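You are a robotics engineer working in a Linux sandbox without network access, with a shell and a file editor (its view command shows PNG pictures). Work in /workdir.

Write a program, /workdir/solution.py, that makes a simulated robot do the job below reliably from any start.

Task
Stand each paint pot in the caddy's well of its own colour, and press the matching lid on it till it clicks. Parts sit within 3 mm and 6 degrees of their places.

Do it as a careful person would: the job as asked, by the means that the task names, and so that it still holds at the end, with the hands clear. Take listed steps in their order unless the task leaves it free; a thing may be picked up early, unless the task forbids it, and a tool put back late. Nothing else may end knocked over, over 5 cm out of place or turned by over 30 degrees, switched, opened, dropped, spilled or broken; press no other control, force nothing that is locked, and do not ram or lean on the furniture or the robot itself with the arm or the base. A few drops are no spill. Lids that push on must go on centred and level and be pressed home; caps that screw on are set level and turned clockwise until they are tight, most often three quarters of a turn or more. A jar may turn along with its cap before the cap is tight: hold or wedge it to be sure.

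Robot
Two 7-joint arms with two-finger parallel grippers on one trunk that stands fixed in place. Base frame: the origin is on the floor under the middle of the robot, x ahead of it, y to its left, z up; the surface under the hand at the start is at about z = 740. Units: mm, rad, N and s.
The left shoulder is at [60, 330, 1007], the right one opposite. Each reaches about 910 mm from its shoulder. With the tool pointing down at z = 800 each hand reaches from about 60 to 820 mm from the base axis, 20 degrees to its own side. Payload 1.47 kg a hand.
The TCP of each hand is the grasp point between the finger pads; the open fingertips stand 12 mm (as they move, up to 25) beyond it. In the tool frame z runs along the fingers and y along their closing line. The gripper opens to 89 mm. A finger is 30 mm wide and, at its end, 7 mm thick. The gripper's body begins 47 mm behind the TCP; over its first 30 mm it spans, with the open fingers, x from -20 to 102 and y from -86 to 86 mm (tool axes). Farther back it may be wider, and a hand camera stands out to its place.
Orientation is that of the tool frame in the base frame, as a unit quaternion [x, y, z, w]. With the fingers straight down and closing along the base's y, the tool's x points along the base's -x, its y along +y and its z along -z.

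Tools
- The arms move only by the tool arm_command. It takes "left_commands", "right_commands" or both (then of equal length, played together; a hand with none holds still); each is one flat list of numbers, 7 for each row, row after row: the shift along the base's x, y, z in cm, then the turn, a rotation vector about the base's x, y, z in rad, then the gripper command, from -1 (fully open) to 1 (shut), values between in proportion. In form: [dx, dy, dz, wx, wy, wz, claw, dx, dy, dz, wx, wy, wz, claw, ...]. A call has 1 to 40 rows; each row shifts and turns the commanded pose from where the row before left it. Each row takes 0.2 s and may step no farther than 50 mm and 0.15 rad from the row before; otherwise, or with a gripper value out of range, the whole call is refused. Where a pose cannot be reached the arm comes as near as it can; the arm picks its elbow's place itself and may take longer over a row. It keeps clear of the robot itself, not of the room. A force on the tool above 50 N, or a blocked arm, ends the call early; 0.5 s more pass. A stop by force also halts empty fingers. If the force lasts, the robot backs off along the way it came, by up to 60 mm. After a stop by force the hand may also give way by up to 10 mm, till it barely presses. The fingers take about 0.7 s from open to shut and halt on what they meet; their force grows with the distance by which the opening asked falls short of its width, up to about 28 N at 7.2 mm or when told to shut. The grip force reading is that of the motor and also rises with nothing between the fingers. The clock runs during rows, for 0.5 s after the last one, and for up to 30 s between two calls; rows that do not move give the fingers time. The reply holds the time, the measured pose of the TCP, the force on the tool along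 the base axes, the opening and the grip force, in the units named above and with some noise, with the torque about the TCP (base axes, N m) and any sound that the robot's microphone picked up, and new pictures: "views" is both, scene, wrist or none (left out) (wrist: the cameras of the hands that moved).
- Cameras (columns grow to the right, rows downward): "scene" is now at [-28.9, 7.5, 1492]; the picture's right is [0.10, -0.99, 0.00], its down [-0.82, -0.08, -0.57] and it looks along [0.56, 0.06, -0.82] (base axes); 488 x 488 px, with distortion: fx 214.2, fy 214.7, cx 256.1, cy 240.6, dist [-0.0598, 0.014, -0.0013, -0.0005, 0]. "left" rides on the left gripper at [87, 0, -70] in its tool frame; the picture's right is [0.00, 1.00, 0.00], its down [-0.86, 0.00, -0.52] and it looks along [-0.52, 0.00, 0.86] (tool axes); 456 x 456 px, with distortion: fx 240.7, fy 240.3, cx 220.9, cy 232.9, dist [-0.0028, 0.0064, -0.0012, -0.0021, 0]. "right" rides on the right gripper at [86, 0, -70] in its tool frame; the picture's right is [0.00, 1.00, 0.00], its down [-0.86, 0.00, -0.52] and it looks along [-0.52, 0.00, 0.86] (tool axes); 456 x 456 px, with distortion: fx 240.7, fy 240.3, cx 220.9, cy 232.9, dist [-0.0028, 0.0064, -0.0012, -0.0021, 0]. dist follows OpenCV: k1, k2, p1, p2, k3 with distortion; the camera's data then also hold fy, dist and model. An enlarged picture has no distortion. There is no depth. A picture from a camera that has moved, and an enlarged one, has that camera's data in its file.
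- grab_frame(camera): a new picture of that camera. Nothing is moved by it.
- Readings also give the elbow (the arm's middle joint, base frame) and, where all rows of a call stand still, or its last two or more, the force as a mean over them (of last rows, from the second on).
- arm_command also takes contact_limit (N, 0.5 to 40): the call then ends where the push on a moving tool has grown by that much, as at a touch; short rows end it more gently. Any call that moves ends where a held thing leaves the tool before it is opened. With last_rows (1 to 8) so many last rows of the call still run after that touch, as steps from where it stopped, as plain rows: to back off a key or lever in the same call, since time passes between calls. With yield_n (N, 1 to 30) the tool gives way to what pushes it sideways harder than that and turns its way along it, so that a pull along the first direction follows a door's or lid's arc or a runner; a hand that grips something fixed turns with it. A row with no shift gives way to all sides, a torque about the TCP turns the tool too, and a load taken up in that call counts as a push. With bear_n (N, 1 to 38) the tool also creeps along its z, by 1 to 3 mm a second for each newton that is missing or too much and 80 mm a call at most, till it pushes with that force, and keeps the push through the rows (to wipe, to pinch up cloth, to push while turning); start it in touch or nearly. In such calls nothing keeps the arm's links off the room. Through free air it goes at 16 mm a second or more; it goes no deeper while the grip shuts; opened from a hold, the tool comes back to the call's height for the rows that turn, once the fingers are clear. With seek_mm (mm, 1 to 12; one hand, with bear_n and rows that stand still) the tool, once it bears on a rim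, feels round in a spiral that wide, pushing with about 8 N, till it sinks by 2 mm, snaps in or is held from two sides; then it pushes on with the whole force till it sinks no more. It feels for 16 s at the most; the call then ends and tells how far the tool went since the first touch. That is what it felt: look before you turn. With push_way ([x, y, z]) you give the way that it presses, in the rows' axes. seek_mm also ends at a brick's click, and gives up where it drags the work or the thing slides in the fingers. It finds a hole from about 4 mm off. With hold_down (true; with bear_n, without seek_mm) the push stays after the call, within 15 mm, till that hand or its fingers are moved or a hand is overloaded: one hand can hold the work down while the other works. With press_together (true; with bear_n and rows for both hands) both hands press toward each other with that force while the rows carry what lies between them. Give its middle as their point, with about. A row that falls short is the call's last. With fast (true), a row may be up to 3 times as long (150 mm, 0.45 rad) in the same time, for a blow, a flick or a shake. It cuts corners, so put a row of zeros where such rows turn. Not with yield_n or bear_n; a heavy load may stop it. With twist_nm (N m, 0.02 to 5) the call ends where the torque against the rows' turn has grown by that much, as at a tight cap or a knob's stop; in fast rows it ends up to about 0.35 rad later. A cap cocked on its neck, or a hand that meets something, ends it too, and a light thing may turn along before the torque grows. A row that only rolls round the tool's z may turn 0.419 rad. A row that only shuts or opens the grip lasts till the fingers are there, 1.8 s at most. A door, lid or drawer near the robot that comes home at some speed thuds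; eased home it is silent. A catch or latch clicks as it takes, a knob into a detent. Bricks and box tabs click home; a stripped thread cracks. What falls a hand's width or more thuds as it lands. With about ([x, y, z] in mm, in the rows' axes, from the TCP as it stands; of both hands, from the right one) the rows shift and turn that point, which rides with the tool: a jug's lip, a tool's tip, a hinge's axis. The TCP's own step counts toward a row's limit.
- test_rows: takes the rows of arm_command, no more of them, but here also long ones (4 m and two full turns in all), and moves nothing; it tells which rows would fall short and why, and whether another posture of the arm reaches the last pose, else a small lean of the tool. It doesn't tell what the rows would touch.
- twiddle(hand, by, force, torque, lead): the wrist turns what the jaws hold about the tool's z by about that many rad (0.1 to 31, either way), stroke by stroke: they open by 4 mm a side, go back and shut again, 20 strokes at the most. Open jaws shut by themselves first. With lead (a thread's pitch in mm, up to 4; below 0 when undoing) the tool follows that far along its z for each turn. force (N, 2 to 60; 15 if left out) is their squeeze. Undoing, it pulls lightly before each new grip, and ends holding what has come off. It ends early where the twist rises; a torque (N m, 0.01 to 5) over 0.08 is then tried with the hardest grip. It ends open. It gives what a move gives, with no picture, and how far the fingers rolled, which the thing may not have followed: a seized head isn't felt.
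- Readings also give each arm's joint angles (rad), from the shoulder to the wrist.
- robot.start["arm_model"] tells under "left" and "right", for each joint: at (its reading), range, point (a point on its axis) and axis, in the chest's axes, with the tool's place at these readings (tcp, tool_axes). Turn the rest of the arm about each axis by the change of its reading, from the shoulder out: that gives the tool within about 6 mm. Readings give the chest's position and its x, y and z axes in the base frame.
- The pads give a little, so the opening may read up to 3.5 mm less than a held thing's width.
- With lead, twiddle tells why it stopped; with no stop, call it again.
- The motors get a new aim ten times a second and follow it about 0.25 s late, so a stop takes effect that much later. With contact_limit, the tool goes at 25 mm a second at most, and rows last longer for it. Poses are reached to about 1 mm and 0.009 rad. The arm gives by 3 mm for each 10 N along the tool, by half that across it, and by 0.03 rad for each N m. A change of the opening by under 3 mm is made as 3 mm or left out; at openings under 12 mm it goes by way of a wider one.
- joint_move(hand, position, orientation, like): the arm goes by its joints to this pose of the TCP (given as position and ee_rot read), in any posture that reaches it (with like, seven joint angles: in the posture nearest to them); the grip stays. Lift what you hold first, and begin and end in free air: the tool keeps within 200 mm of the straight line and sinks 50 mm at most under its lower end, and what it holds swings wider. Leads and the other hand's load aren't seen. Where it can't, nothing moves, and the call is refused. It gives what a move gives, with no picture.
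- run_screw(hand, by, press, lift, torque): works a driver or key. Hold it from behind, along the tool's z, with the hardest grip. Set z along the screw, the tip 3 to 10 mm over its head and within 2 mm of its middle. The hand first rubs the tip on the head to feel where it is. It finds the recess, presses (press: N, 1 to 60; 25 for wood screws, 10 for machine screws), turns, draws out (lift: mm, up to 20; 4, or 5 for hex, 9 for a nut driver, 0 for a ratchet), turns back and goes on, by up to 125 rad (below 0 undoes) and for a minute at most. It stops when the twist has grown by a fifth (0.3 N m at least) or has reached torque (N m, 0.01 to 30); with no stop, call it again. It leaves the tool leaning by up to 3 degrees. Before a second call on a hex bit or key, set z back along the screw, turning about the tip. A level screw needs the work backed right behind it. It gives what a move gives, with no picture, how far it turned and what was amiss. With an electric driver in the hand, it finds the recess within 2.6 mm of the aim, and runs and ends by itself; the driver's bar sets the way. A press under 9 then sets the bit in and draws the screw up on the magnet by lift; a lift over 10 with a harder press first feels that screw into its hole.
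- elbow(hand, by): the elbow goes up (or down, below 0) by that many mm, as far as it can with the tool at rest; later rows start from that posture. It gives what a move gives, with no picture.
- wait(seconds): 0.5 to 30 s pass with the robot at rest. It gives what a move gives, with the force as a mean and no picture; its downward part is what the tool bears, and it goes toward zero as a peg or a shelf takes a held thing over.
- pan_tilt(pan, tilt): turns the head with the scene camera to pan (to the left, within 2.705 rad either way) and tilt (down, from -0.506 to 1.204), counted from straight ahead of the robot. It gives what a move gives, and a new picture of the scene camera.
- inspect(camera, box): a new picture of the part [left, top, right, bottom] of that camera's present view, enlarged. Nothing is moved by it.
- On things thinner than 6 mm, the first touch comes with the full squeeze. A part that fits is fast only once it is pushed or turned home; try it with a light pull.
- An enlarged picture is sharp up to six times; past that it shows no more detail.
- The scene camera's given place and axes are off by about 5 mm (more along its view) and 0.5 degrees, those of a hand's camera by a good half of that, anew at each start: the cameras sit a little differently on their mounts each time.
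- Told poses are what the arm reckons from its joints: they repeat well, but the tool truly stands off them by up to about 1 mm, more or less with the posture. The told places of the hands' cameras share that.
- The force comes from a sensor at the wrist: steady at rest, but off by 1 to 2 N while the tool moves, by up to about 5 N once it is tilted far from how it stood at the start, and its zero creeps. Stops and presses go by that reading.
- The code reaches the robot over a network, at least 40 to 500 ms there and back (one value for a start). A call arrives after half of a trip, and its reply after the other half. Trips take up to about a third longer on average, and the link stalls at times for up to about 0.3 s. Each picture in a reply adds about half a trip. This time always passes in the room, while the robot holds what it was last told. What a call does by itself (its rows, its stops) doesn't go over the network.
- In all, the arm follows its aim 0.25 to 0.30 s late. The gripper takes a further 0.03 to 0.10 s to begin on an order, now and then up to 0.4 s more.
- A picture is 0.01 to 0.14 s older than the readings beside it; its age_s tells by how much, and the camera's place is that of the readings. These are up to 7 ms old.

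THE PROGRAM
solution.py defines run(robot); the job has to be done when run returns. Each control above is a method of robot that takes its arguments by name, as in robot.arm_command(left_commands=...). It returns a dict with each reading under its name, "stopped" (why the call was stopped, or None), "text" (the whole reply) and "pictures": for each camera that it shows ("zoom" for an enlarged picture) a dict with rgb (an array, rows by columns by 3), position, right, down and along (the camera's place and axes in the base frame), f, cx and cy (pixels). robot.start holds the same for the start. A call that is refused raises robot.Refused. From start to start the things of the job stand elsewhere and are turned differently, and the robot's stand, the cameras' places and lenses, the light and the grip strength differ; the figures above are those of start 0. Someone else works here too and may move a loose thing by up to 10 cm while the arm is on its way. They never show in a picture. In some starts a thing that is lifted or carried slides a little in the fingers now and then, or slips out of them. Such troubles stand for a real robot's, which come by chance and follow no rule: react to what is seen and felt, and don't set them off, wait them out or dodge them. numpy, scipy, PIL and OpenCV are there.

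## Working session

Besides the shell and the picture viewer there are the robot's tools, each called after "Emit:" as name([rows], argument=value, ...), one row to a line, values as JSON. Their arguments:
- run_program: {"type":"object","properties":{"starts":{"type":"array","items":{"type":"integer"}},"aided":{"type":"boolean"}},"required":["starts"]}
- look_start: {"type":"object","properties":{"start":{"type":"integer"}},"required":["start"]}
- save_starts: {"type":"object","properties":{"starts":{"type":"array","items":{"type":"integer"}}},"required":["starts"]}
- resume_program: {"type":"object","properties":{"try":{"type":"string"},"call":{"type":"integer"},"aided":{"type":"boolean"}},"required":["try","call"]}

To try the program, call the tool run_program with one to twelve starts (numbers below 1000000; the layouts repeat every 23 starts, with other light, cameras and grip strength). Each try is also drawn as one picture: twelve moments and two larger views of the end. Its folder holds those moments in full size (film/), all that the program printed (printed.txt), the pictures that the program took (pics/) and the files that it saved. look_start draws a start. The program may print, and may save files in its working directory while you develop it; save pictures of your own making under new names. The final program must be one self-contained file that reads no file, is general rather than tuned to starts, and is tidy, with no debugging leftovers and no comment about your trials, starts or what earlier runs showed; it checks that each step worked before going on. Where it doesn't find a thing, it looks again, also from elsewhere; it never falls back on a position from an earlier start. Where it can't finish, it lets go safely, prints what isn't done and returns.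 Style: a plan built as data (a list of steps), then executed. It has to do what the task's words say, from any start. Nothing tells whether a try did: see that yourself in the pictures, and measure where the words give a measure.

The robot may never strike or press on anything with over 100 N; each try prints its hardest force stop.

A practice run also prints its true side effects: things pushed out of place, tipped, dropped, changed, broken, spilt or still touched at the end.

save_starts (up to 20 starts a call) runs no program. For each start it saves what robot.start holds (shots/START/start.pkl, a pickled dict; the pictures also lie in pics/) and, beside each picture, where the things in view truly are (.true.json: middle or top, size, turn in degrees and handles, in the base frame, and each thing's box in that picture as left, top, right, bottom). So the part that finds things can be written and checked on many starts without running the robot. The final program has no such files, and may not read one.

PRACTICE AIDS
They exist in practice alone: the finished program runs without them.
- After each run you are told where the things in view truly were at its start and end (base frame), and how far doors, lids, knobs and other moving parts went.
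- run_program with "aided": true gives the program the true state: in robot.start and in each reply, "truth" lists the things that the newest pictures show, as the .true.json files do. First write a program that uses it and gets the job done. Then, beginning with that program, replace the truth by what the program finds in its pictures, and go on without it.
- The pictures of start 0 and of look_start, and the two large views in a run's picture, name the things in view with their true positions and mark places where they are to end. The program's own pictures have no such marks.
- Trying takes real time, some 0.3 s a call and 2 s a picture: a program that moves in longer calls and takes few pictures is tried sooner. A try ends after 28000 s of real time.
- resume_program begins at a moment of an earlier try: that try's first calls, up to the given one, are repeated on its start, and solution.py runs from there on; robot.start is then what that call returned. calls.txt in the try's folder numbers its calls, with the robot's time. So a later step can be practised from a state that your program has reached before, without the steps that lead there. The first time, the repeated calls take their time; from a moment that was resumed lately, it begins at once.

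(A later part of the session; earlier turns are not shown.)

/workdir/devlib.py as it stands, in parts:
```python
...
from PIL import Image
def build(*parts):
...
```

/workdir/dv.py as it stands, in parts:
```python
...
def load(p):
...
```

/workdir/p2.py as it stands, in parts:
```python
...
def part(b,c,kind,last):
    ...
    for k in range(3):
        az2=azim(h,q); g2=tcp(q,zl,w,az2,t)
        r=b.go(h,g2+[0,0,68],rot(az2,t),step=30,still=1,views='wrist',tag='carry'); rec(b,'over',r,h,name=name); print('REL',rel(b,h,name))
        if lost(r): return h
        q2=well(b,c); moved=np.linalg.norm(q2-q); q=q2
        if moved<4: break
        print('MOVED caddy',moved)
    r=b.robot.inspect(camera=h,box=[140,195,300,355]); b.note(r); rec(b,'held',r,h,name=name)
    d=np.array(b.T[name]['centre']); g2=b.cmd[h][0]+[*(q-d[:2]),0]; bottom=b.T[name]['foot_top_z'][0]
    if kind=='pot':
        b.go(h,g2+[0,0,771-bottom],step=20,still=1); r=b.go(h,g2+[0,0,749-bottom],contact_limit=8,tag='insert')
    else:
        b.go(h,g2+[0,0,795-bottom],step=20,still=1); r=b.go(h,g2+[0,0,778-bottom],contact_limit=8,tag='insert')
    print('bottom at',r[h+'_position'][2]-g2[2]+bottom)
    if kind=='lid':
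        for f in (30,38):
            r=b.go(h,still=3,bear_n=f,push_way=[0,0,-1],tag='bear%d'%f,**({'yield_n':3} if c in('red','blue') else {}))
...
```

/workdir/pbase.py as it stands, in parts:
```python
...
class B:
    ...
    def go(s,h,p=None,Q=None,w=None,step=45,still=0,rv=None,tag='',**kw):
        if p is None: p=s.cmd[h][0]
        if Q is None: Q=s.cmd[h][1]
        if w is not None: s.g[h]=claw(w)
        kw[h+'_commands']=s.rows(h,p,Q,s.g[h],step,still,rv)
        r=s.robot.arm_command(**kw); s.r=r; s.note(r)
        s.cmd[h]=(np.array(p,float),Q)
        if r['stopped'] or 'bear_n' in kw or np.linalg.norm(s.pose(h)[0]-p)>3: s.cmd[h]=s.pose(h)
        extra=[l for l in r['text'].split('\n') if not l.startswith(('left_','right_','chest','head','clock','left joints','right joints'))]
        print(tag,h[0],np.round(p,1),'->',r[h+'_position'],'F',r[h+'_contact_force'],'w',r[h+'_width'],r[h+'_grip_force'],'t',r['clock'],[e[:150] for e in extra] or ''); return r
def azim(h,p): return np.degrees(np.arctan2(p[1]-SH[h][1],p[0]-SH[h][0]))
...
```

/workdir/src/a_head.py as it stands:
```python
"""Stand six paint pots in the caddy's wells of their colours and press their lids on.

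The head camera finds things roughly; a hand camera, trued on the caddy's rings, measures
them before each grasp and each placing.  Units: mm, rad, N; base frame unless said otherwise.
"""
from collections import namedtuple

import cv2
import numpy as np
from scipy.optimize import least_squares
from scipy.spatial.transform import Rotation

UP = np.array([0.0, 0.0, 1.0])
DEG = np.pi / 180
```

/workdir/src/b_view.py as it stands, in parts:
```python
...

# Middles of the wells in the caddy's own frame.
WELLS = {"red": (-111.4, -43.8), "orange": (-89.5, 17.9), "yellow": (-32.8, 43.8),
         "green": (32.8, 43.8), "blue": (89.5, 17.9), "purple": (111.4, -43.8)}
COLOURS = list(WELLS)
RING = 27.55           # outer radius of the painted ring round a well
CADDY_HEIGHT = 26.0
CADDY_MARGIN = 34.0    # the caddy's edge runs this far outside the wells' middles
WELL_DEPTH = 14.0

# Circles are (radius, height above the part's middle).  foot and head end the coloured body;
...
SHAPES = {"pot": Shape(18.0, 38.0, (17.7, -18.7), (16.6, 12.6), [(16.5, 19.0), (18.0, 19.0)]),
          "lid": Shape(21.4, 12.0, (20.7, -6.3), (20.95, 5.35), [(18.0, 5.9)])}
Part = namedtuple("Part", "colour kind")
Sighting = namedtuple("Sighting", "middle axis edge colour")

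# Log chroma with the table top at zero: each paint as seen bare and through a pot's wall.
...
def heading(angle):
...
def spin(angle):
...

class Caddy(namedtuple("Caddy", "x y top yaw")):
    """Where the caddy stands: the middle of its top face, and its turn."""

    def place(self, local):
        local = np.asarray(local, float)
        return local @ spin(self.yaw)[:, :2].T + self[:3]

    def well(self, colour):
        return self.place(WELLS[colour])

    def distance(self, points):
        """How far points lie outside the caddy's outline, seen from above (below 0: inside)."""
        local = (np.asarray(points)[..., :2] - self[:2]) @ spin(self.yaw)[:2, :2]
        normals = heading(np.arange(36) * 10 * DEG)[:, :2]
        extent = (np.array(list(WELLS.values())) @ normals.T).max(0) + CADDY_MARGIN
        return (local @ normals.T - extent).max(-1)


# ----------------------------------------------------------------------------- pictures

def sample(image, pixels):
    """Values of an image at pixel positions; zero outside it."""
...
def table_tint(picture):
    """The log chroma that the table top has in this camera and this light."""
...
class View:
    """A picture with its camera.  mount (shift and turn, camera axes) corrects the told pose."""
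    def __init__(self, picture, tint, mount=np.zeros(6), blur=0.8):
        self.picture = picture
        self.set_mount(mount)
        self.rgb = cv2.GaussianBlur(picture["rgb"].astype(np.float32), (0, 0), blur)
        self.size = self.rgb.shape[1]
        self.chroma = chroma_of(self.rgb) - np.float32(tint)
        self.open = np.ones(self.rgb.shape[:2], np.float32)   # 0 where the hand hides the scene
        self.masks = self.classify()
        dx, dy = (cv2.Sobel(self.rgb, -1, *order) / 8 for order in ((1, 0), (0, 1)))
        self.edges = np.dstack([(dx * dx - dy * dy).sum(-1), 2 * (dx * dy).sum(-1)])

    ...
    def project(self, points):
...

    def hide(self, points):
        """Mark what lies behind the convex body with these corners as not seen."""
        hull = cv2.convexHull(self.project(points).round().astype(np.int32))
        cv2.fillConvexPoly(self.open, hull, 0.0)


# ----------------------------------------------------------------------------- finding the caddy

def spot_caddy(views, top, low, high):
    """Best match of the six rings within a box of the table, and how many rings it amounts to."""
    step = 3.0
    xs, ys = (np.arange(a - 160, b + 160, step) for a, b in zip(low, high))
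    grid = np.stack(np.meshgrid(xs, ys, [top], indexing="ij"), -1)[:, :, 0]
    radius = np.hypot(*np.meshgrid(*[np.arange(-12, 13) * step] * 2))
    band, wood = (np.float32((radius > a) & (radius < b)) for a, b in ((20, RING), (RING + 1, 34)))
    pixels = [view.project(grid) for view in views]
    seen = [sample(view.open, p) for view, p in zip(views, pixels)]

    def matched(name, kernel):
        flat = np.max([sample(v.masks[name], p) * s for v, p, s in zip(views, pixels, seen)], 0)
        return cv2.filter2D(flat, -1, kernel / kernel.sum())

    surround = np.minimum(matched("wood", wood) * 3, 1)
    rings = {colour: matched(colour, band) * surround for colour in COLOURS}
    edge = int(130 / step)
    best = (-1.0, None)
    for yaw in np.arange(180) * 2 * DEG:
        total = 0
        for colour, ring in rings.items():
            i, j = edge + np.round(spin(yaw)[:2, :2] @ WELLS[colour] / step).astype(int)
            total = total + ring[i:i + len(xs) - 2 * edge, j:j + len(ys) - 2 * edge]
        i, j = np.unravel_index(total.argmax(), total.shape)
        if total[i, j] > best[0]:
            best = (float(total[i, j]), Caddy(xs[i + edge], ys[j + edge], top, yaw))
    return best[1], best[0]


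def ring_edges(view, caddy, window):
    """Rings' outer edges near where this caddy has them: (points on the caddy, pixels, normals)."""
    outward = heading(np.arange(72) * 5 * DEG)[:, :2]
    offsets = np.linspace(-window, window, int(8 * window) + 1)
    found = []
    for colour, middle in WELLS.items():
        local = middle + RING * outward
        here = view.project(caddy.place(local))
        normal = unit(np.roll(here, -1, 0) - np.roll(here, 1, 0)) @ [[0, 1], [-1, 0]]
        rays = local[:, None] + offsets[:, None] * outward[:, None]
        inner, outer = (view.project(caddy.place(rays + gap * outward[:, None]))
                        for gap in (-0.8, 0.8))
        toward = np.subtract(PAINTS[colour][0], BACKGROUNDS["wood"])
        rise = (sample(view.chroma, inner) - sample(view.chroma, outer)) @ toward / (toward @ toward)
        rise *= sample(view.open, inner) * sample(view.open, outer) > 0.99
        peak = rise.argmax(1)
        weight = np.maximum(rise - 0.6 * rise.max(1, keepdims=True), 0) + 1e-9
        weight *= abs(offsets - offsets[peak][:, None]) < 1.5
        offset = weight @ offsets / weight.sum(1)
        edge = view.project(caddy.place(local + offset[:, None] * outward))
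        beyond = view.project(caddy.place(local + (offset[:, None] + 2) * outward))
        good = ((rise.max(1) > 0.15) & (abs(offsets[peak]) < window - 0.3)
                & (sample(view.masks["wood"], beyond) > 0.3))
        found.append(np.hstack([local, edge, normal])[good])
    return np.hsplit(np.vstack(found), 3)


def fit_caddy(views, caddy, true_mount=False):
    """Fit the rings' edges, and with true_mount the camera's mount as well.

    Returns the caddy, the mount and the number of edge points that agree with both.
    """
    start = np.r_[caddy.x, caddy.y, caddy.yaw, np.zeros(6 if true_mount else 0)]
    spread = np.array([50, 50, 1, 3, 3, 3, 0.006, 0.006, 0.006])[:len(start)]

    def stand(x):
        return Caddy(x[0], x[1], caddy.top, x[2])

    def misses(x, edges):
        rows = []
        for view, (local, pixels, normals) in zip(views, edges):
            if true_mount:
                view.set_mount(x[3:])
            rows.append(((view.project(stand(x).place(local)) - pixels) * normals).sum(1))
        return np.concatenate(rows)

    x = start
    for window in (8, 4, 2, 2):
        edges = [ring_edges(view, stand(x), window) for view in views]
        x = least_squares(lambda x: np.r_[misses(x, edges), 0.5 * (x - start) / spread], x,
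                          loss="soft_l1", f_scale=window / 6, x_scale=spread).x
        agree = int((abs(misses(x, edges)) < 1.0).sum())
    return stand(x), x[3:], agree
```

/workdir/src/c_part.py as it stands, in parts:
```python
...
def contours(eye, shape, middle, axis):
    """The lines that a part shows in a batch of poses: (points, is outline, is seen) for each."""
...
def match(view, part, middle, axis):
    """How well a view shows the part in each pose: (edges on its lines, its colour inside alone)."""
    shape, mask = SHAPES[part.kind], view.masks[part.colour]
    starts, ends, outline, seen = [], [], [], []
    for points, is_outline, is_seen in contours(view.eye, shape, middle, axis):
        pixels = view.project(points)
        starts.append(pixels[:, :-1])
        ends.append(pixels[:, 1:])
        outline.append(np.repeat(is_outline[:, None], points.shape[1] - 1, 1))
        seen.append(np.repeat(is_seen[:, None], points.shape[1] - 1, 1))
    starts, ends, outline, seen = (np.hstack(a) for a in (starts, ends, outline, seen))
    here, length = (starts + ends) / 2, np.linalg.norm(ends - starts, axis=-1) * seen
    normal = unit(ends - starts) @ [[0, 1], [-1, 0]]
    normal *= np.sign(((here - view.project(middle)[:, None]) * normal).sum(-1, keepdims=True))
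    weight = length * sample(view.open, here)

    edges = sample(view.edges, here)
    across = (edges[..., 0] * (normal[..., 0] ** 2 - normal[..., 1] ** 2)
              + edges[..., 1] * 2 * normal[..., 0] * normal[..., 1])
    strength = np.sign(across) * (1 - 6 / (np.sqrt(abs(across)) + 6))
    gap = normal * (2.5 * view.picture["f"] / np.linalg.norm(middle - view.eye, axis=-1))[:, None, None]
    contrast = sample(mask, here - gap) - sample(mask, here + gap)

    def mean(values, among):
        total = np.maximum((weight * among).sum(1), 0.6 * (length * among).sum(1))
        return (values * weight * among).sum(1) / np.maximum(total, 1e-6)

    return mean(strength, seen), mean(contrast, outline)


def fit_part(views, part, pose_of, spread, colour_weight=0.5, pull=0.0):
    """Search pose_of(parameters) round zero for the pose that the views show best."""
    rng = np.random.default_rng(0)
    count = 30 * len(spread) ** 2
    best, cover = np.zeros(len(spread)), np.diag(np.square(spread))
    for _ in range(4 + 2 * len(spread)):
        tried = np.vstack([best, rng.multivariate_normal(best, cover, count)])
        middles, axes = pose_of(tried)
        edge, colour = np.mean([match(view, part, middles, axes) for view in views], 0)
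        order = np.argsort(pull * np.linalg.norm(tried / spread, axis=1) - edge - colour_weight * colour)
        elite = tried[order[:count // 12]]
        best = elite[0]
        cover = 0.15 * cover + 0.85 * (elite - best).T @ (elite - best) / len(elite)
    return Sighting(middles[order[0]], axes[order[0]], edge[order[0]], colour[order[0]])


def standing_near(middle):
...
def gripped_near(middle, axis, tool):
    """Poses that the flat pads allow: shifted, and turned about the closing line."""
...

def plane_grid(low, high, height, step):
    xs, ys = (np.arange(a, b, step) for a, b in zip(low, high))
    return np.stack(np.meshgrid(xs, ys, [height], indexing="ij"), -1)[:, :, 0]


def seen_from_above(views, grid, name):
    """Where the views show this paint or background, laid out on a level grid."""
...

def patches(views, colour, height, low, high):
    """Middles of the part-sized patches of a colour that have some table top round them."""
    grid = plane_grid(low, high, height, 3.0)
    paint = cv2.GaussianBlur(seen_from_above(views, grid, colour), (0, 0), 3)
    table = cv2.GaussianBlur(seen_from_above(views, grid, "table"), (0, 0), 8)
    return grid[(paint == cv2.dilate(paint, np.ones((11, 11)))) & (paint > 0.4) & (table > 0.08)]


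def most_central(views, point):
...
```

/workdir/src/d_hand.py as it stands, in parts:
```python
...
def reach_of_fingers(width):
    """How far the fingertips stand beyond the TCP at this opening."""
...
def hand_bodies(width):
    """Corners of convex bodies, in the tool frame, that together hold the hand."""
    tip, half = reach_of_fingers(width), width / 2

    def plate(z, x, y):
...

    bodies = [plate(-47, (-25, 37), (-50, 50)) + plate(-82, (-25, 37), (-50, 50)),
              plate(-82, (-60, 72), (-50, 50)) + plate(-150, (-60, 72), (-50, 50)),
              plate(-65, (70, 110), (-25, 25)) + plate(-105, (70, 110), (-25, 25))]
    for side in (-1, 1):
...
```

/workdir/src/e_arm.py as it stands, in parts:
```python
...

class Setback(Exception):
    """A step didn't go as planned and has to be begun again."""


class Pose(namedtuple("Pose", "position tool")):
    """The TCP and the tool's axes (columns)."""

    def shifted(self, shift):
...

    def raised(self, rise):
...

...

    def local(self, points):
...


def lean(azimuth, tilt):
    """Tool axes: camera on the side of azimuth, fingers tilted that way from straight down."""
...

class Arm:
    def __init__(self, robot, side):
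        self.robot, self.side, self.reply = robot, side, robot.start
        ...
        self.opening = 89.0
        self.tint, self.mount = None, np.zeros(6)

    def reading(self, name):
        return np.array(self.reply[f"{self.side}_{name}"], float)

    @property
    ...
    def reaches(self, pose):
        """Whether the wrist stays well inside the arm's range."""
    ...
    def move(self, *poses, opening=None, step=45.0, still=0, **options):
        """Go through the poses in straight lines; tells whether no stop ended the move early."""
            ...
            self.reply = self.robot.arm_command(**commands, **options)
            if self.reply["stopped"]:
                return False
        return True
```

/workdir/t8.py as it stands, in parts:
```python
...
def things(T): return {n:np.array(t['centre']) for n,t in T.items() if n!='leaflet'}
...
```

```bash
cd /workdir && python - <<'E'
import json,glob
seen={}
for f in glob.glob('shots/*/pics/*.true.json'):
    for t in json.load(open(f))['things']:
        if 'pot' not in t['name']: seen.setdefault(t['name'],set()).add((tuple(t['size']),tuple(t['foot_top_z'])))
for k,v in seen.items(): print(k,list(v)[:3])
s=open('src/b_view.py').read()
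a=s.index('def spot_caddy'); b=s.index('def ring_edges')
s=s[:a]+'''def spot_caddy(views, low, high):
    """Best match of the six rings with the caddy's middle within a box of the table."""
    step, edge = 3.0, 44
    grid = plane_grid(np.subtract(low, edge * step), np.add(high, edge * step), CADDY_TOP, step)
    rows, columns = np.subtract(grid.shape[:2], 2 * edge)
    radius = np.hypot(*np.meshgrid(*[np.arange(-12, 13) * step] * 2))

    def matched(name, inner, outer):
        band = np.float32((radius > inner) & (radius < outer))
        return cv2.filter2D(seen_from_above(views, grid, name), -1, band / band.sum())

    surround = np.minimum(matched("wood", RING + 1, CADDY_MARGIN) * 3, 1)
    rings = {colour: matched(colour, 20, RING) * surround for colour in WELLS}
    matches = []
    for yaw in np.arange(180) * 2 * DEG:
        total = 0
        for colour, ring in rings.items():
            i, j = edge + np.round(spin(yaw)[:2, :2] @ WELLS[colour] / step).astype(int)
            total = total + ring[i:i + rows, j:j + columns]
        i, j = np.unravel_index(total.argmax(), total.shape)
        matches.append((total[i, j], Caddy(*grid[i + edge, j + edge, :2], yaw)))
    return max(matches)[1]


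'''+s[b:]
s=s.replace('namedtuple("Caddy", "x y top yaw")','namedtuple("Caddy", "x y yaw")').replace('"""Where the caddy stands: the middle of its top face, and its turn."""','"""Where the caddy stands: its middle and its turn."""')
s=s.replace('''        local = np.asarray(local, float)
        return local @ spin(self.yaw)[:, :2].T + self[:3]''','''        """Points of the caddy's top face in the base frame."""
        return np.asarray(local) @ spin(self.yaw)[:, :2].T + (self.x, self.y, CADDY_TOP)''')
s=s.replace('CADDY_HEIGHT = 26.0\n','CADDY_TOP = TABLE + 26.0\n').replace('COLOURS = list(WELLS)\n','').replace('# Middles of the wells','TABLE = 740.0\n\n# Middles of the wells')
s=s.replace('np.r_[caddy.x, caddy.y, caddy.yaw, np.zeros','np.r_[caddy, np.zeros').replace('''    def stand(x):
        return Caddy(x[0], x[1], caddy.top, x[2])

''','').replace('stand(x)','Caddy(*x[:3])')
c=open('src/c_part.py').read()
a=c.index('def plane_grid'); b=c.index('def patches'); blk=c[a:b]; c=c[:a]+c[b:]
s=s.replace('# ----------------------------------------------------------------------------- finding the caddy',blk+'# ----------------------------------------------------------------------------- finding the caddy')
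s=s.replace('''    def hide(self, points):
        """Mark what lies behind the convex body with these corners as not seen."""
        hull = cv2.convexHull(self.project(points).round().astype(np.int32))
        cv2.fillConvexPoly(self.open, hull, 0.0)
''','''    def without(self, bodies):
        """This view, with what lies behind convex bodies (given by their corners) blanked out."""
        view = copy(self)
        view.open = self.open.copy()
        for corners in bodies:
            hull = cv2.convexHull(self.project(corners).round().astype(np.int32))
            cv2.fillConvexPoly(view.open, hull, 0.0)
        return view
''').replace("# 0 where the hand hides the scene","# 0 where blanked out")
open('src/b_view.py','w').write(s); open('src/c_part.py','w').write(c)
h=open('src/a_head.py').read().replace('from collections import namedtuple\n','from collections import namedtuple\nfrom copy import copy\n'); open('src/a_head.py','w').write(h)
E
cat >> src/c_part.py <<'E'


def hull_of(part, middle, axis=UP, margin=1.5):
    """Corners of a body that holds the part."""
    shape = SHAPES[part.kind]
    across = np.linalg.svd([axis])[2][1:]
    circle = (shape.radius + margin) * heading(np.arange(16) * np.pi / 8)[:, :2] @ across
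    return np.vstack([middle + circle + end * (shape.height / 2 + margin) * axis for end in (-1, 1)])
E
cat > src/f_room.py <<'E'

# ----------------------------------------------------------------------------- what stands where

class Room:
    """The caddy, the parts and whatever else takes up space on the table."""

    LOW, HIGH, STEP = (150, -800), (1150, 800), 4.0

    def __init__(self):
        self.caddy = None
        self.loose = {}       # parts that lie about, with how they were last seen
        self.seated = set()   # parts that are in their places
        self.clutter = []     # (height, map of the distance to other things that are so high)

    def seat(self, part, caddy=None):
        """Where the part's middle belongs."""
        return (caddy or self.caddy).well(part.colour) + SEAT_HEIGHT[part.kind] * UP

    def seated_hulls(self, caddy):
        return [hull_of(part, self.seat(part, caddy)) for part in self.seated]

    def map_clutter(self, views):
        """Chart the other things.  Broad bright ones count as boards that lean back, like the leaflet."""
        outline = np.vstack([middle + 48 * heading(np.arange(12) * np.pi / 6)[:, :2]
                             for middle in WELLS.values()])
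        known = [np.vstack([self.caddy.place(outline) - depth * UP for depth in (0, 26)])]
        known += self.seated_hulls(self.caddy)
        known += [hull_of(part, seen.middle, seen.axis, 4) for part, seen in self.loose.items()]
        views = [view.without(known) for view in views]
        grid = plane_grid(self.LOW, self.HIGH, TABLE, self.STEP)
        pixels = [view.project(grid) for view in views]
        light = np.max([sample(v.rgb.max(-1) * v.open, p) for v, p in zip(views, pixels)], 0)
        bare = seen_from_above(views, grid, "table") > 0.3

        def solid(mask, width):
            return cv2.morphologyEx(np.uint8(mask), cv2.MORPH_OPEN, np.ones((width, width)))

        taken = solid(~bare & (light > 0), 3)
        tall = solid(cv2.blur(np.float32(taken & (light > 0.7 * np.median(light[bare]))), (5, 5)) > 0.5, 18)
        layers = [(25, taken)] + [(height + 30, tall & np.roll(tall, int(height / 2 / self.STEP), 0))
                                  for height in range(25, 250, 30)]
        self.clutter = [(TABLE + height, self.STEP * cv2.distanceTransform(1 - mask, cv2.DIST_L2, 5))
                        for height, mask in layers]

    def clearance(self, points, ignore=None):
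        """The least gap between these points and the things on the table."""
        flat, height = points[:, :2], points[:, 2]
        gaps = [np.maximum(self.caddy.distance(points), height - CADDY_TOP)]
        stands = {part: (self.seat(part), UP) for part in self.seated}
        stands.update({part: seen[:2] for part, seen in self.loose.items()})
        for part, (middle, axis) in stands.items():
            if part != ignore:
                hull = hull_of(part, middle, axis, 0)
                radius = np.linalg.norm((hull - middle)[:, :2], axis=1).max()
                gaps.append(np.maximum(np.linalg.norm(flat - middle[:2], axis=1) - radius,
                                       height - hull[:, 2].max()))
        cells = (np.clip(flat, self.LOW, np.subtract(self.HIGH, 8)) - self.LOW)[:, ::-1] / self.STEP
        gaps += [np.maximum(sample(distance, cells), height - top) for top, distance in self.clutter]
        return np.min(gaps)
E
cat >> src/d_hand.py <<'E'


def hand_points(width):
    """Points spread over the hand, in the tool frame."""
    points = np.vstack([(share * body[:, None] + (1 - share) * body).reshape(-1, 3)
                        for body in hand_bodies(width) for share in (0.25, 0.5)])
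    return points[np.unique(np.round(points / 8), axis=0, return_index=True)[1]]
E
python - <<'E'
import sys; sys.path.insert(0,'/workdir')
from devlib import *
ns=build('a_head','b_view','c_part','d_hand'); P=ns['hand_points'](52); print(P.shape,P.min(0),P.max(0))
E
```

```text
paint caddy [((291.0, 156.0, 26.0), (740.0, 766.0))]
painted ladybird [((31.0, 34.0, 20.0), (740.0, 760.0))]
red rose head [((40.0, 39.0, 24.0), (740.0, 764.0))]
pink daisy head [((42.0, 39.0, 23.0), (740.0, 763.0))]
leaf pair [((56.0, 21.0, 13.0), (740.0, 753.0))]
(504, 3) [ -60.  -74. -150.] [110.          74.          22.64117647]
```

```bash
cd /workdir && python - <<'E'
s=open('src/b_view.py').read()
s=s.replace('WELL_DEPTH = 14.0\n','').replace('''Part = namedtuple("Part", "colour kind")
Sighting = namedtuple("Sighting", "middle axis edge colour")
''','''SEAT_HEIGHT = {"pot": 5.0, "lid": 23.0}   # a placed part's middle above the caddy's top
ENTRY = {"pot": 14.0, "lid": 7.0}         # how far it slides into the well, or over the pot
GRIP_RISE = {"pot": 17.0, "lid": 2.0}     # the fingertips stay this far above its foot
CONVINCING = {"pot": 0.8, "lid": 0.95}    # the least score of a true sighting
CARRY_FLOOR = TABLE + 64.0                # hands and loads travel above this height

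Sighting = namedtuple("Sighting", "middle axis score")


class Part(namedtuple("Part", "colour kind")):
    def __str__(self):
        return f"the {self.colour} {self.kind}"

    @property
    def shape(self):
        return SHAPES[self.kind]

    @property
    def width(self):
        return 2 * self.shape.radius
''')
open('src/b_view.py','w').write(s)
c=open('src/c_part.py').read()
c=c.replace('shape, mask = SHAPES[part.kind], view.masks[part.colour]','mask = view.masks[part.colour]').replace('contours(view.eye, shape, middle, axis)','contours(view.eye, part.shape, middle, axis)').replace('shape = SHAPES[part.kind]','shape = part.shape')
c=c.replace('''        order = np.argsort(pull * np.linalg.norm(tried / spread, axis=1) - edge - colour_weight * colour)
''','''        score = edge + colour_weight * colour
        order = np.argsort(pull * np.linalg.norm(tried / spread, axis=1) - score)
''').replace('edge[order[0]], colour[order[0]])','score[order[0]])')
open('src/c_part.py','w').write(c)
a=open('src/e_arm.py').read()
a=a.replace('''class Arm:
    def __init__''','''class Hold(namedtuple("Hold", "middle axis")):
    """A part's middle and axis in the tool frame."""

    @classmethod
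    def planned(cls, part, tilt):
        """The grip on an upright part with the fingers tilted so."""
        axis = np.array([np.sin(tilt), 0, -np.cos(tilt)])
        crossing = np.array([-np.clip(0.4 * tilt / DEG, -11, 11), 0, reach_of_fingers(part.width)])
        rise = GRIP_RISE[part.kind] + (15 - abs(crossing[0])) * abs(np.sin(tilt))
        return cls(crossing + (part.shape.height / 2 - rise) * axis, axis)

    @property
    def tilt(self):
        """The tool's tilt at which the part is upright."""
        return np.arctan2(self.axis[0], -self.axis[2])

    def pose(self, middle, azimuth):
        """The tool's pose at which the part is upright, with its middle there."""
        tool = lean(azimuth, self.tilt)
        return Pose(middle - tool @ self.middle, tool)


class Arm:
    def __init__''')
a=a.replace('''        self.tint, self.mount = None, np.zeros(6)
''','''        self.tint, self.mount = None, np.zeros(6)
        self.load = None       # (part, hold) while the hand holds something
        self.resting = False
        self.clicks = 0
''')
a=a.replace('''            if self.reply["stopped"]:
                return False
        return True
''','''            self.resting = False
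            self.clicks += any(sound in self.reply["text"] for sound in ("heard: snap", "heard: click"))
            if self.load and self.reading("width") < self.load[0].width - 8:
                part, self.load = self.load[0], None
                raise Setback(f"{part} slipped out of the fingers")
            if self.reply["stopped"]:
                return False
        return True

    def go(self, *poses, **options):
        """Move through free air, and make sure of getting there."""
        for _ in range(4):
            if not self.move(*poses, **options):
                raise Setback(f"the {self.side} arm was stopped: {self.reply['stopped']}")
            poses = poses[-1:]
            if np.linalg.norm(self.pose.position - poses[0].position) < 3:
                return
        raise Setback(f"the {self.side} arm fell short of its aim")

    def rise(self, floor=CARRY_FLOOR):
        """Go straight up till the hand and its load are above a height."""
        lack = floor - self.pose.place(self.points())[:, 2].min()
        if lack > 1:
            self.go(self.pose.raised(lack), step=15)

    def points(self):
        """Points on the hand and its load, in the tool frame."""
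        if self.load:
            part, hold = self.load
            return np.vstack([hand_points(part.width), hull_of(part, *hold, 0)])
        return hand_points(self.opening)

    def view_of(self, picture, blur=0.8):
        if self.tint is None:
            self.tint = table_tint(picture)
        body = [self.pose.place(corners) for corners in hand_bodies(self.reading("width"))[2:]]
        return View(picture, self.tint, self.mount, blur).without(body)

    def look(self):
        """A picture from the hand's camera, taken at rest."""
        self.move(still=2, views="wrist")
        return self.view_of(self.reply["pictures"][self.side])

    def check_hold(self, view):
        """Measure anew how the load lies in the fingers."""
        part, hold = self.load
        middle, axis = self.pose.place(hold.middle), self.pose.tool @ hold.axis
        zoom = self.robot.inspect(camera=self.side, box=view.box_round(view.project(middle), 80))
        seen = fit_part([self.view_of(zoom["pictures"]["zoom"], blur=1.5)], part,
                        gripped_near(middle, axis, self.pose.tool), [3, 1, 3, 0.04], 0.2, pull=0.01)
        self.load = part, Hold(self.pose.local(seen.middle), seen.axis @ self.pose.tool)
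        return seen
''')
open('src/e_arm.py','w').write(a)
d=open('src/d_hand.py').read()
d=d.replace('''    bodies = [plate(-47, (-25, 37), (-50, 50)) + plate(-82, (-25, 37), (-50, 50)),
              plate(-82, (-60, 72), (-50, 50)) + plate(-150, (-60, 72), (-50, 50)),
              plate(-65, (70, 110), (-25, 25)) + plate(-105, (70, 110), (-25, 25))]''','''    bodies = [plate(-65, (70, 110), (-25, 25)) + plate(-105, (70, 110), (-25, 25)),
              plate(-82, (-60, 72), (-50, 50)) + plate(-150, (-60, 72), (-50, 50)),
              plate(-47, (-25, 37), (-50, 50)) + plate(-82, (-25, 37), (-50, 50))]''').replace('that together hold the hand."""','that hold the camera, wrist, palm and fingers."""')
open('src/d_hand.py','w').write(d)
s=open('src/b_view.py').read()
s=s.replace('''    def without(self''','''    def box_round(self, pixel, half):
        middle = np.clip(pixel, half, self.size - half)
        return np.r_[middle - half, middle + half].astype(int).tolist()

    def without(self''')
open('src/b_view.py','w').write(s)
E
cat > src/g_job.py <<'E'

# ----------------------------------------------------------------------------- the job

class Job:
    def __init__(self, robot):
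        self.robot = robot
        self.arms = {side: Arm(robot, side) for side in ("left", "right")}
        self.room = Room()
        self.head_pictures = []
        self.head_shift = np.zeros(3)   # from where the head sees things to where the hands do
        self.closed = set()             # colours whose lids have clicked

    # ---- getting about

    def rest(self, keep=None):
        """Put the arms, except one, out of the way, in a known posture."""
        for arm in self.arms.values():
            if arm is keep or arm.resting:
                continue
            arm.rise()
            if arm.pose.position[2] < arm.rest.position[2] - 20:
                self.travel(arm, arm.rest)
            if abs(arm.reading("joint angles") - REST_JOINTS).max() > 0.6:
                arm.reply = self.robot.joint_move(
                    hand=arm.side, position=arm.rest.position.tolist(), like=REST_JOINTS,
                    orientation=Rotation.from_matrix(arm.rest.tool).as_quat().tolist())
            arm.resting = True

    def travel(self, arm, goal, **options):
        """Go to a pose above the things on the table, on a way that keeps off the tall ones."""
        arm.rise()
        start, points = arm.pose, arm.points()
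        turn = Rotation.from_matrix(goal.tool @ start.tool.T).as_rotvec()

        def on_way(share, detour):
            position = start.position + share * (goal.position - start.position)
            return Pose(position + detour * (1 - abs(2 * share - 1)),
                        Rotation.from_rotvec(share * turn).as_matrix() @ start.tool)

        def risk(detour):
            swept = np.vstack([on_way(share, detour).place(points) for share in np.arange(0.1, 1, 0.1)])
            return max(6 - self.room.clearance(swept), 0) + np.linalg.norm(detour) / 100

        detour = min((np.array([-back, 0, up]) for back in (0, 50, 120) for up in (0, 10, 60)), key=risk)
        via = [on_way(0.5, detour)] if detour.any() else []
        arm.go(*via, goal, step=25 if arm.load else 45, **options)

    def best_azimuth(self, arm, hold, middle, width, ignore):
        """From which side the hand best holds a part there: (cost, azimuth)."""
        points, choices = hand_points(width), [(np.inf, 0.0)]
        for swing in np.arange(-5, 6) * 15 * DEG:
            azimuth = arm.facing(middle) + swing
            pose = hold.pose(middle, azimuth)
            if arm.reaches(pose) and arm.reaches(pose.raised(70)):
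                tight = max(7 - self.room.clearance(pose.place(points), ignore), 0)
                choices.append((tight ** 2 / 4 + abs(swing) * 2, azimuth))
        return min(choices)

    # ---- looking

    def photograph(self):
        """Take enlarged pictures of the whole table with the head's camera."""
        self.rest()
        whole = View(self.robot.pan_tilt(pan=0, tilt=0.85)["pictures"]["scene"], (0, 0))
        self.head_pictures = []
        for xs in ((260, 640), (580, 970)):
            for ys in ((-600, -170), (-230, 230), (170, 600)):
                corners = whole.project(np.array([(x, y, TABLE) for x in xs for y in ys]))
                box = whole.box_round((corners.min(0) + corners.max(0)) / 2, np.ptp(corners, axis=0).max() / 2)
                self.head_pictures.append(self.robot.inspect(camera="scene", box=box)["pictures"]["zoom"])

    def head_views(self):
        tint = np.median([table_tint(picture) for picture in self.head_pictures], axis=0)
        return [View({**picture, "position": picture["position"] + self.head_shift}, tint)
                for picture in self.head_pictures]

    def take_stock(self):
        """Find the caddy, the loose parts and the other things in the head's pictures."""
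        room, views = self.room, self.head_views()
        room.caddy = self.find_caddy(views, (300, -400), (900, 400))
        room.loose = {}
        for colour in WELLS:
            for kind in SHAPES:
                part = Part(colour, kind)
                if part in room.seated:
                    continue
                spots = patches(views, colour, TABLE + part.shape.height / 2, (230, -640), (1000, 640))
                seen = [fit_part([most_central(views, spot)], part, standing_near(spot), [8, 8])
                        for spot in spots if room.caddy.distance(spot) > 0]
                best = max(seen, key=lambda sighting: sighting.score, default=None)
                if best and best.score > CONVINCING[kind]:
                    room.loose[part] = best
        room.map_clutter(views)

    def find_caddy(self, views, low, high, guess=None):
        """Fit the caddy from a guess, or else search a box of the table for it."""
        for caddy in [guess] * (guess is not None) + [None]:
            caddy = caddy or spot_caddy(views, low, high)
            for _ in range(2):
                shown = [view.without(self.room.seated_hulls(caddy)) for view in views]
                caddy, _, agree = fit_caddy(shown, caddy)
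            if agree >= 50:
                return caddy
        raise Setback("the caddy isn't to be seen")

    def true_camera(self, side):
        """Find how the hand's camera sits on its mount, from three views of the caddy."""
        arm, views = self.arms[side], []
        self.rest(keep=arm)
        middle = self.room.caddy.place((0, 0))
        facing = arm.facing(middle)
        for swing, tilt, beyond, height in ((0, 30, 0, 200), (-70, 0, 60, 170), (70, 0, 60, 170)):
            tool = lean(facing + swing * DEG, tilt * DEG)
            pose = Pose(middle + height * UP + tool @ (beyond - 87, 0, 70), tool)
            while not arm.reaches(pose) and pose.position[0] > 300:
                pose = pose.shifted(-10 * heading(facing))
            self.travel(arm, pose)
            views.append(arm.look())
        caddy = spot_caddy(views[:1], middle[:2] - 130, middle[:2] + 130)
        caddy, mount, agree = fit_caddy(views, caddy, true_mount=True)
        if agree < 500 or abs(mount[:3]).max() > 16:
            raise Setback(f"the {side} camera's views of the caddy don't agree")
        arm.mount = mount
        offset = caddy.place((0, 0)) - middle
        if np.linalg.norm(offset) < 30:
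            self.head_shift += offset
        self.room.caddy = caddy

    # ---- handling

    def choose_grip(self, part, start, end):
        """The arm and the hold that suit both places best."""
        choices = []
        for arm in self.arms.values():
            for tilt in np.arange(0, 50, 5) * DEG:
                hold = Hold.planned(part, tilt)
                cost = (self.best_azimuth(arm, hold, start, part.width + 16, part)[0]
                        + self.best_azimuth(arm, hold, end, part.width + 8, part)[0]
                        + tilt * 8 + 0.7 * arm.resting)
                choices.append((cost, arm, hold))
        cost, arm, hold = min(choices, key=lambda choice: choice[0])
        if cost == np.inf:
            raise Setback(f"{part} is out of reach")
        return arm, hold

    def pick(self, arm, part, hold):
        """Look at the part from high and from close till it is steady, then grip and lift it."""
        self.rest(keep=arm)
        opening, seen = part.width + 16, self.room.loose[part]
        for look in range(6):
            grasp = hold.pose(seen.middle, self.best_azimuth(arm, hold, seen.middle, opening, part)[1])
            foot = seen.middle[2] - part.shape.height / 2
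            if look % 2 == 0:
                rise = max(CARRY_FLOOR + 10 - foot, 50) - GRIP_RISE[part.kind]
                self.travel(arm, grasp.raised(rise), opening=opening)
            else:
                arm.go(grasp.raised(part.shape.height + 8 - GRIP_RISE[part.kind]), step=20)
            before, seen = seen, fit_part([arm.look()], part, standing_near(seen.middle), [8, 8])
            if seen.score < CONVINCING[part.kind]:
                raise Setback(f"{part} isn't where it was")
            self.room.loose[part] = seen
            if look % 2 and np.linalg.norm(seen.middle - before.middle) < 2.5:
                break
        else:
            raise Setback(f"{part} doesn't stand still")
        grasp = grasp.shifted(seen.middle - before.middle)
        arm.move(grasp, step=4, contact_limit=4)
        if arm.pose.position[2] > grasp.position[2] + 3.5:
            raise Setback(f"something is in the way of the fingers at {part}")
        arm.move(opening=0)
        if not -3.5 < arm.reading("width") - part.width < 2:
            arm.move(opening=opening)
            raise Setback(f"the fingers missed {part}")
        arm.load = part, Hold(arm.pose.local(seen.middle) * (1, 0, 1), seen.axis @ arm.pose.tool)
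        del self.room.loose[part]
        arm.rise()

    def lower(self, arm, home, entry):
        """Let the load down to this pose, giving way to what it meets; tells how far it fell short."""
        arm.go(home.raised(entry + 5), step=15, still=1)
        free, aim = arm.reading("contact_force"), home.raised(-2)
        for _ in range(4):
            arm.move(aim, step=2, contact_limit=5)
            short = arm.pose.position[2] - home.position[2]
            if short < 2:
                break
            push = (arm.reading("contact_force") - free) * (1, 1, 0)
            aim = aim.shifted(np.clip(0.15 * push, -0.8, 0.8))
        return short

    def release(self, arm):
        part, arm.load = arm.load[0], None
        arm.move(opening=part.width + 8)

    def deliver(self, arm):
        """Bring the load over its place, measure it and the caddy there, and set it in."""
        room, part = self.room, arm.load[0]
        for _ in range(5):
            seat, hold = room.seat(part), arm.load[1]
            azimuth = self.best_azimuth(arm, hold, seat, part.width + 8, part)[1]
            rise = CARRY_FLOOR + part.shape.height / 2 - seat[2]
            self.travel(arm, hold.pose(seat - 35 * heading(azimuth), azimuth).raised(rise))
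            view = arm.look()
            arm.check_hold(view)
            hold = arm.load[1]
            view = view.without([arm.pose.place(hull_of(part, *hold))])
            room.caddy = self.find_caddy([view], np.subtract(room.caddy[:2], 130),
                                         np.add(room.caddy[:2], 130), room.caddy)
            if np.linalg.norm(room.seat(part) - seat) > 6:
                continue
            home = hold.pose(room.seat(part), azimuth)
            arm.go(home.raised(rise), step=20)
            if self.lower(arm, home, ENTRY[part.kind]) < ENTRY[part.kind] - 4:
                self.release(arm)
                arm.rise()
                return
        raise Setback(f"{part} doesn't go into its place")

    def place(self, part):
        if part not in self.room.loose:
            raise Setback(f"{part} isn't to be seen")
        arm, hold = self.choose_grip(part, self.room.loose[part].middle, self.room.seat(part))
        self.pick(arm, part, hold)
        self.deliver(arm)
        seat = self.room.seat(part)
        seen = fit_part([arm.look()], part, gripped_near(seat, UP, lean(arm.facing(seat), 0)),
                        [2, 2, 2, 0.04], 0.2, pull=0.02)
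        self.room.seated.add(part)
        return arm

    def stand_pot(self, colour):
        self.place(Part(colour, "pot"))

    def lay_lid(self, colour):
        self.place(Part(colour, "lid"))

    def press_lid(self, colour):
        """Press the lid's middle with the edge of the shut fingertips till it clicks."""
        lid = Part(colour, "lid")
        top = self.room.seat(lid) + lid.shape.height / 2 * UP
        choices = []
        for arm in self.arms.values():
            for tilt in np.arange(10, 50, 5) * DEG:
                tip = Hold(np.array([-15, 0, reach_of_fingers(0)]), np.array([np.sin(tilt), 0, -np.cos(tilt)]))
                cost, azimuth = self.best_azimuth(arm, tip, top, 0, lid)
                choices.append((cost + 8 * tilt + 10 * arm.resting, arm, tip.pose(top, azimuth)))
        _, arm, touch = min(choices, key=lambda choice: choice[0])
        self.rest(keep=arm)
        self.travel(arm, touch.raised(12), opening=0, still=2)
        arm.move(touch.raised(-4), step=2, contact_limit=4)
        if abs(arm.pose.position[2] - touch.position[2]) > 3.5:
            raise Setback(f"{lid} doesn't lie on its pot")
        clicks = arm.clicks
        for force in (26, 38):
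            arm.move(still=3, bear_n=force, push_way=[0, 0, -1])
            if arm.clicks > clicks:
                self.closed.add(colour)
                break
        arm.go(touch.raised(25), step=15)
        if colour not in self.closed:
            raise Setback(f"{lid} didn't click")

    def recover(self):
        for arm in self.arms.values():
            if arm.load:
                self.release(arm)
        self.photograph()
        self.take_stock()


ORDER = ["yellow", "orange", "red", "purple", "blue", "green"]   # as the leaflet has it
PLAN = ([("photograph",), ("take_stock",), ("true_camera", "left"), ("true_camera", "right"), ("take_stock",)]
        + [("stand_pot", colour) for colour in ORDER]
        + [(step, colour) for colour in ORDER for step in ("lay_lid", "press_lid")]
        + [("rest",)])


def run(robot):
    job = Job(robot)
    for step, *arguments in PLAN:
        for attempt in range(4):
            try:
                if attempt:
                    job.recover()
                getattr(job, step)(*arguments)
                break
            except Setback as setback:
                print(f"Setback: {setback}.")
E
sed -i 's/^class Setback(Exception):/REST_JOINTS = [-0.5, -0.2, 0.0, 2.45, 0.0, 0.85, -0.5]\n\n\nclass Setback(Exception):/' src/e_arm.py
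cat > dev_hook.py <<'E'


# ---- development hooks
import pickle as _pk, time as _tm, traceback as _tb
np.set_printoptions(precision=1,suppress=True,linewidth=220)
_F=open('dev.txt','w'); _T={}; _N=[0]; _PICS=[]
def _log(*a): print(_N[0],*a,file=_F,flush=True)
class _Proxy:
    def __init__(s,r): s._r=r; s.start=r.start; s.Refused=r.Refused
    def __getattr__(s,n):
        def f(**k):
            r=getattr(s._r,n)(**k); _N[0]+=1
            for t in r.get('truth') or []: _T[t['name']]=t
            for cam,p in r['pictures'].items(): _PICS.append((_N[0],cam,p,dict(_T),{q:r.get(q) for q in r if q.endswith(('position','ee_rot','width'))}))
            if n in('arm_command','joint_move'):
                h=k.get('hand') or ('left' if 'left_commands' in k else 'right')
                ex=[l[:110] for l in r['text'].split('\n') if not l.startswith(('left_','right_','chest','head','clock','left joints','right joints'))]
                _log(' ',h[0],n[0],len(k.get(h+'_commands',[]))//7,[q for q in k if q in('contact_limit','bear_n')] or '',r[h+'_position'],'F',r[h+'_contact_force'],'w',r[h+'_width'],'t',r['clock'],ex or '',r[h+'_joint angles'] if n[0]=='j' else '')
            return r
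        return f
def _truth(part):
    t=_T.get(part.colour+(' paint pot' if part.kind=='pot' else ' pot lid')); return t and (np.array(t['centre']),t['tilt'])
_fp=fit_part
def fit_part(views,part,*a,**k):
    s=_fp(views,part,*a,**k); t=_truth(part)
    if views[0].eye[2]<1300: _log('FIT',part,len(a[1]),s.middle,'lean %.1f'%np.degrees(np.arccos(min(s.axis[2],1))),'score %.2f'%s.score,*(('err',s.middle-t[0],t[1]) if t else ()))
    return s
_fc=fit_caddy
def fit_caddy(*a,**k):
    r=_fc(*a,**k); _log('CADDY',np.array(r[0])*[1,1,57.3],r[2],r[1]); return r
def _wrap(name):
    f=getattr(Job,name)
    def g(s,*a,**k):
        if name not in('lower','choose_grip'): _log('==',name,*[x for x in a if isinstance(x,str)])
        r=f(s,*a,**k)
        if name=='lower': _log('SHORT %.1f'%r)
        if name=='choose_grip': _log('GRIP',r[0].side,round(r[1].tilt/DEG))
        if name=='take_stock': _log('STOCK',{p.colour[:3]+p.kind[0]:round(float(v.score),2) for p,v in s.room.loose.items()},s.head_shift)
        return r
    setattr(Job,name,g)
for _n in('stand_pot','lay_lid','press_lid','true_camera','take_stock','recover','lower','choose_grip'): _wrap(_n)
_init=Setback.__init__
def _si(s,m): _log('SETBACK',m); _init(s,m)
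Setback.__init__=_si
_run=run
def run(robot):
    try: _run(_Proxy(robot))
    except Exception: _log(_tb.format_exc()); raise
    finally: _pk.dump(_PICS,open('log.pkl','wb'))
E
cat > mk.sh <<'E'
#!/bin/bash
cd /workdir; cat src/[a-z]_*.py "$@" > solution.py; python -c "import ast;ast.parse(open('solution.py').read())"; wc -l solution.py
E
chmod +x mk.sh; ./mk.sh dev_hook.py
```

```text
955 solution.py
```

Emit:
run_program(starts=[5], aided=true)

```text
start 5: the program ran to its end; ended at 548 s after 364 calls; force stops 0; side effects: none; picture: runs/010_start5/film.png
truly, at the start (base frame, mm): paint caddy middle [654.0, -39.0, 753.0], turned -2.0 degrees; red paint pot middle [722.0, 203.0, 759.0], turned 52.0 degrees; orange paint pot middle [714.0, 307.0, 759.0], turned -48.0 degrees; yellow paint pot middle [586.0, 140.0, 759.0], turned -128.0 degrees; green paint pot middle [593.0, 274.0, 759.0], turned 89.0 degrees; blue paint pot middle [470.0, 355.0, 759.0], turned 121.0 degrees; purple paint pot middle [406.0, 92.0, 759.0], turned 163.0 degrees; red pot lid middle [687.0, -225.0, 746.0], turned 103.0 degrees; orange pot lid middle [639.0, -301.0, 746.0], turned -140.0 degrees; yellow pot lid middle [549.0, -220.0, 746.0], turned -153.0 degrees; green pot lid middle [420.0, -56.0, 746.0], turned 154.0 degrees; blue pot lid middle [368.0, -203.0, 746.0], turned 64.0 degrees; purple pot lid middle [725.0, 113.0, 746.0], turned -115.0 degrees; leaf pair middle [533.0, 600.0, 746.0], turned 9.0 degrees; leaf pair middle [533.0, 665.0, 746.0], turned -4.0 degrees; pink daisy head middle [538.0, 505.0, 751.0], turned -90.0 degrees
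truly, at the end (base frame, mm): paint caddy middle [654.0, -39.0, 753.0], turned -2.0 degrees; red paint pot middle [541.0, -79.0, 771.0], turned 22.0 degrees; yellow paint pot middle [623.0, 6.0, 771.0], turned -139.0 degrees; green paint pot middle [689.0, 4.0, 771.0], turned 68.0 degrees; purple paint pot middle [764.0, -87.0, 771.0], turned 125.0 degrees; red pot lid middle [541.0, -79.0, 788.0], turned 128.0 degrees; orange pot lid middle [566.0, -18.0, 788.0], turned -178.0 degrees; yellow pot lid middle [623.0, 6.0, 788.0], turned -135.0 degrees; green pot lid middle [689.0, 4.0, 788.0], turned 173.0 degrees; blue pot lid middle [745.0, -24.0, 788.0], turned 97.0 degrees; purple pot lid middle [764.0, -87.0, 788.0], turned -123.0 degrees; pink daisy head middle [538.0, 505.0, 751.0], turned -90.0 degrees; painted ladybird middle [537.0, 420.0, 750.0], turned -90.0 degrees; leaf pair middle [533.0, 600.0, 746.0], turned 9.0 degrees; yellow daisy head middle [628.0, 505.0, 751.0], turned -90.0 degrees; red rose head middle [630.0, 421.0, 752.0], turned -90.0 degrees
Setback: the orange lid isn't where it was.
Setback: the purple lid doesn't go into its place.
Setback: the purple lid isn't to be seen.
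Setback: the purple lid isn't to be seen.
Setback: the purple lid isn't to be seen.
Setback: the purple lid doesn't lie on its pot.
Setback: the purple lid doesn't lie on its pot.
Setback: the purple lid doesn't lie on its pot.
```

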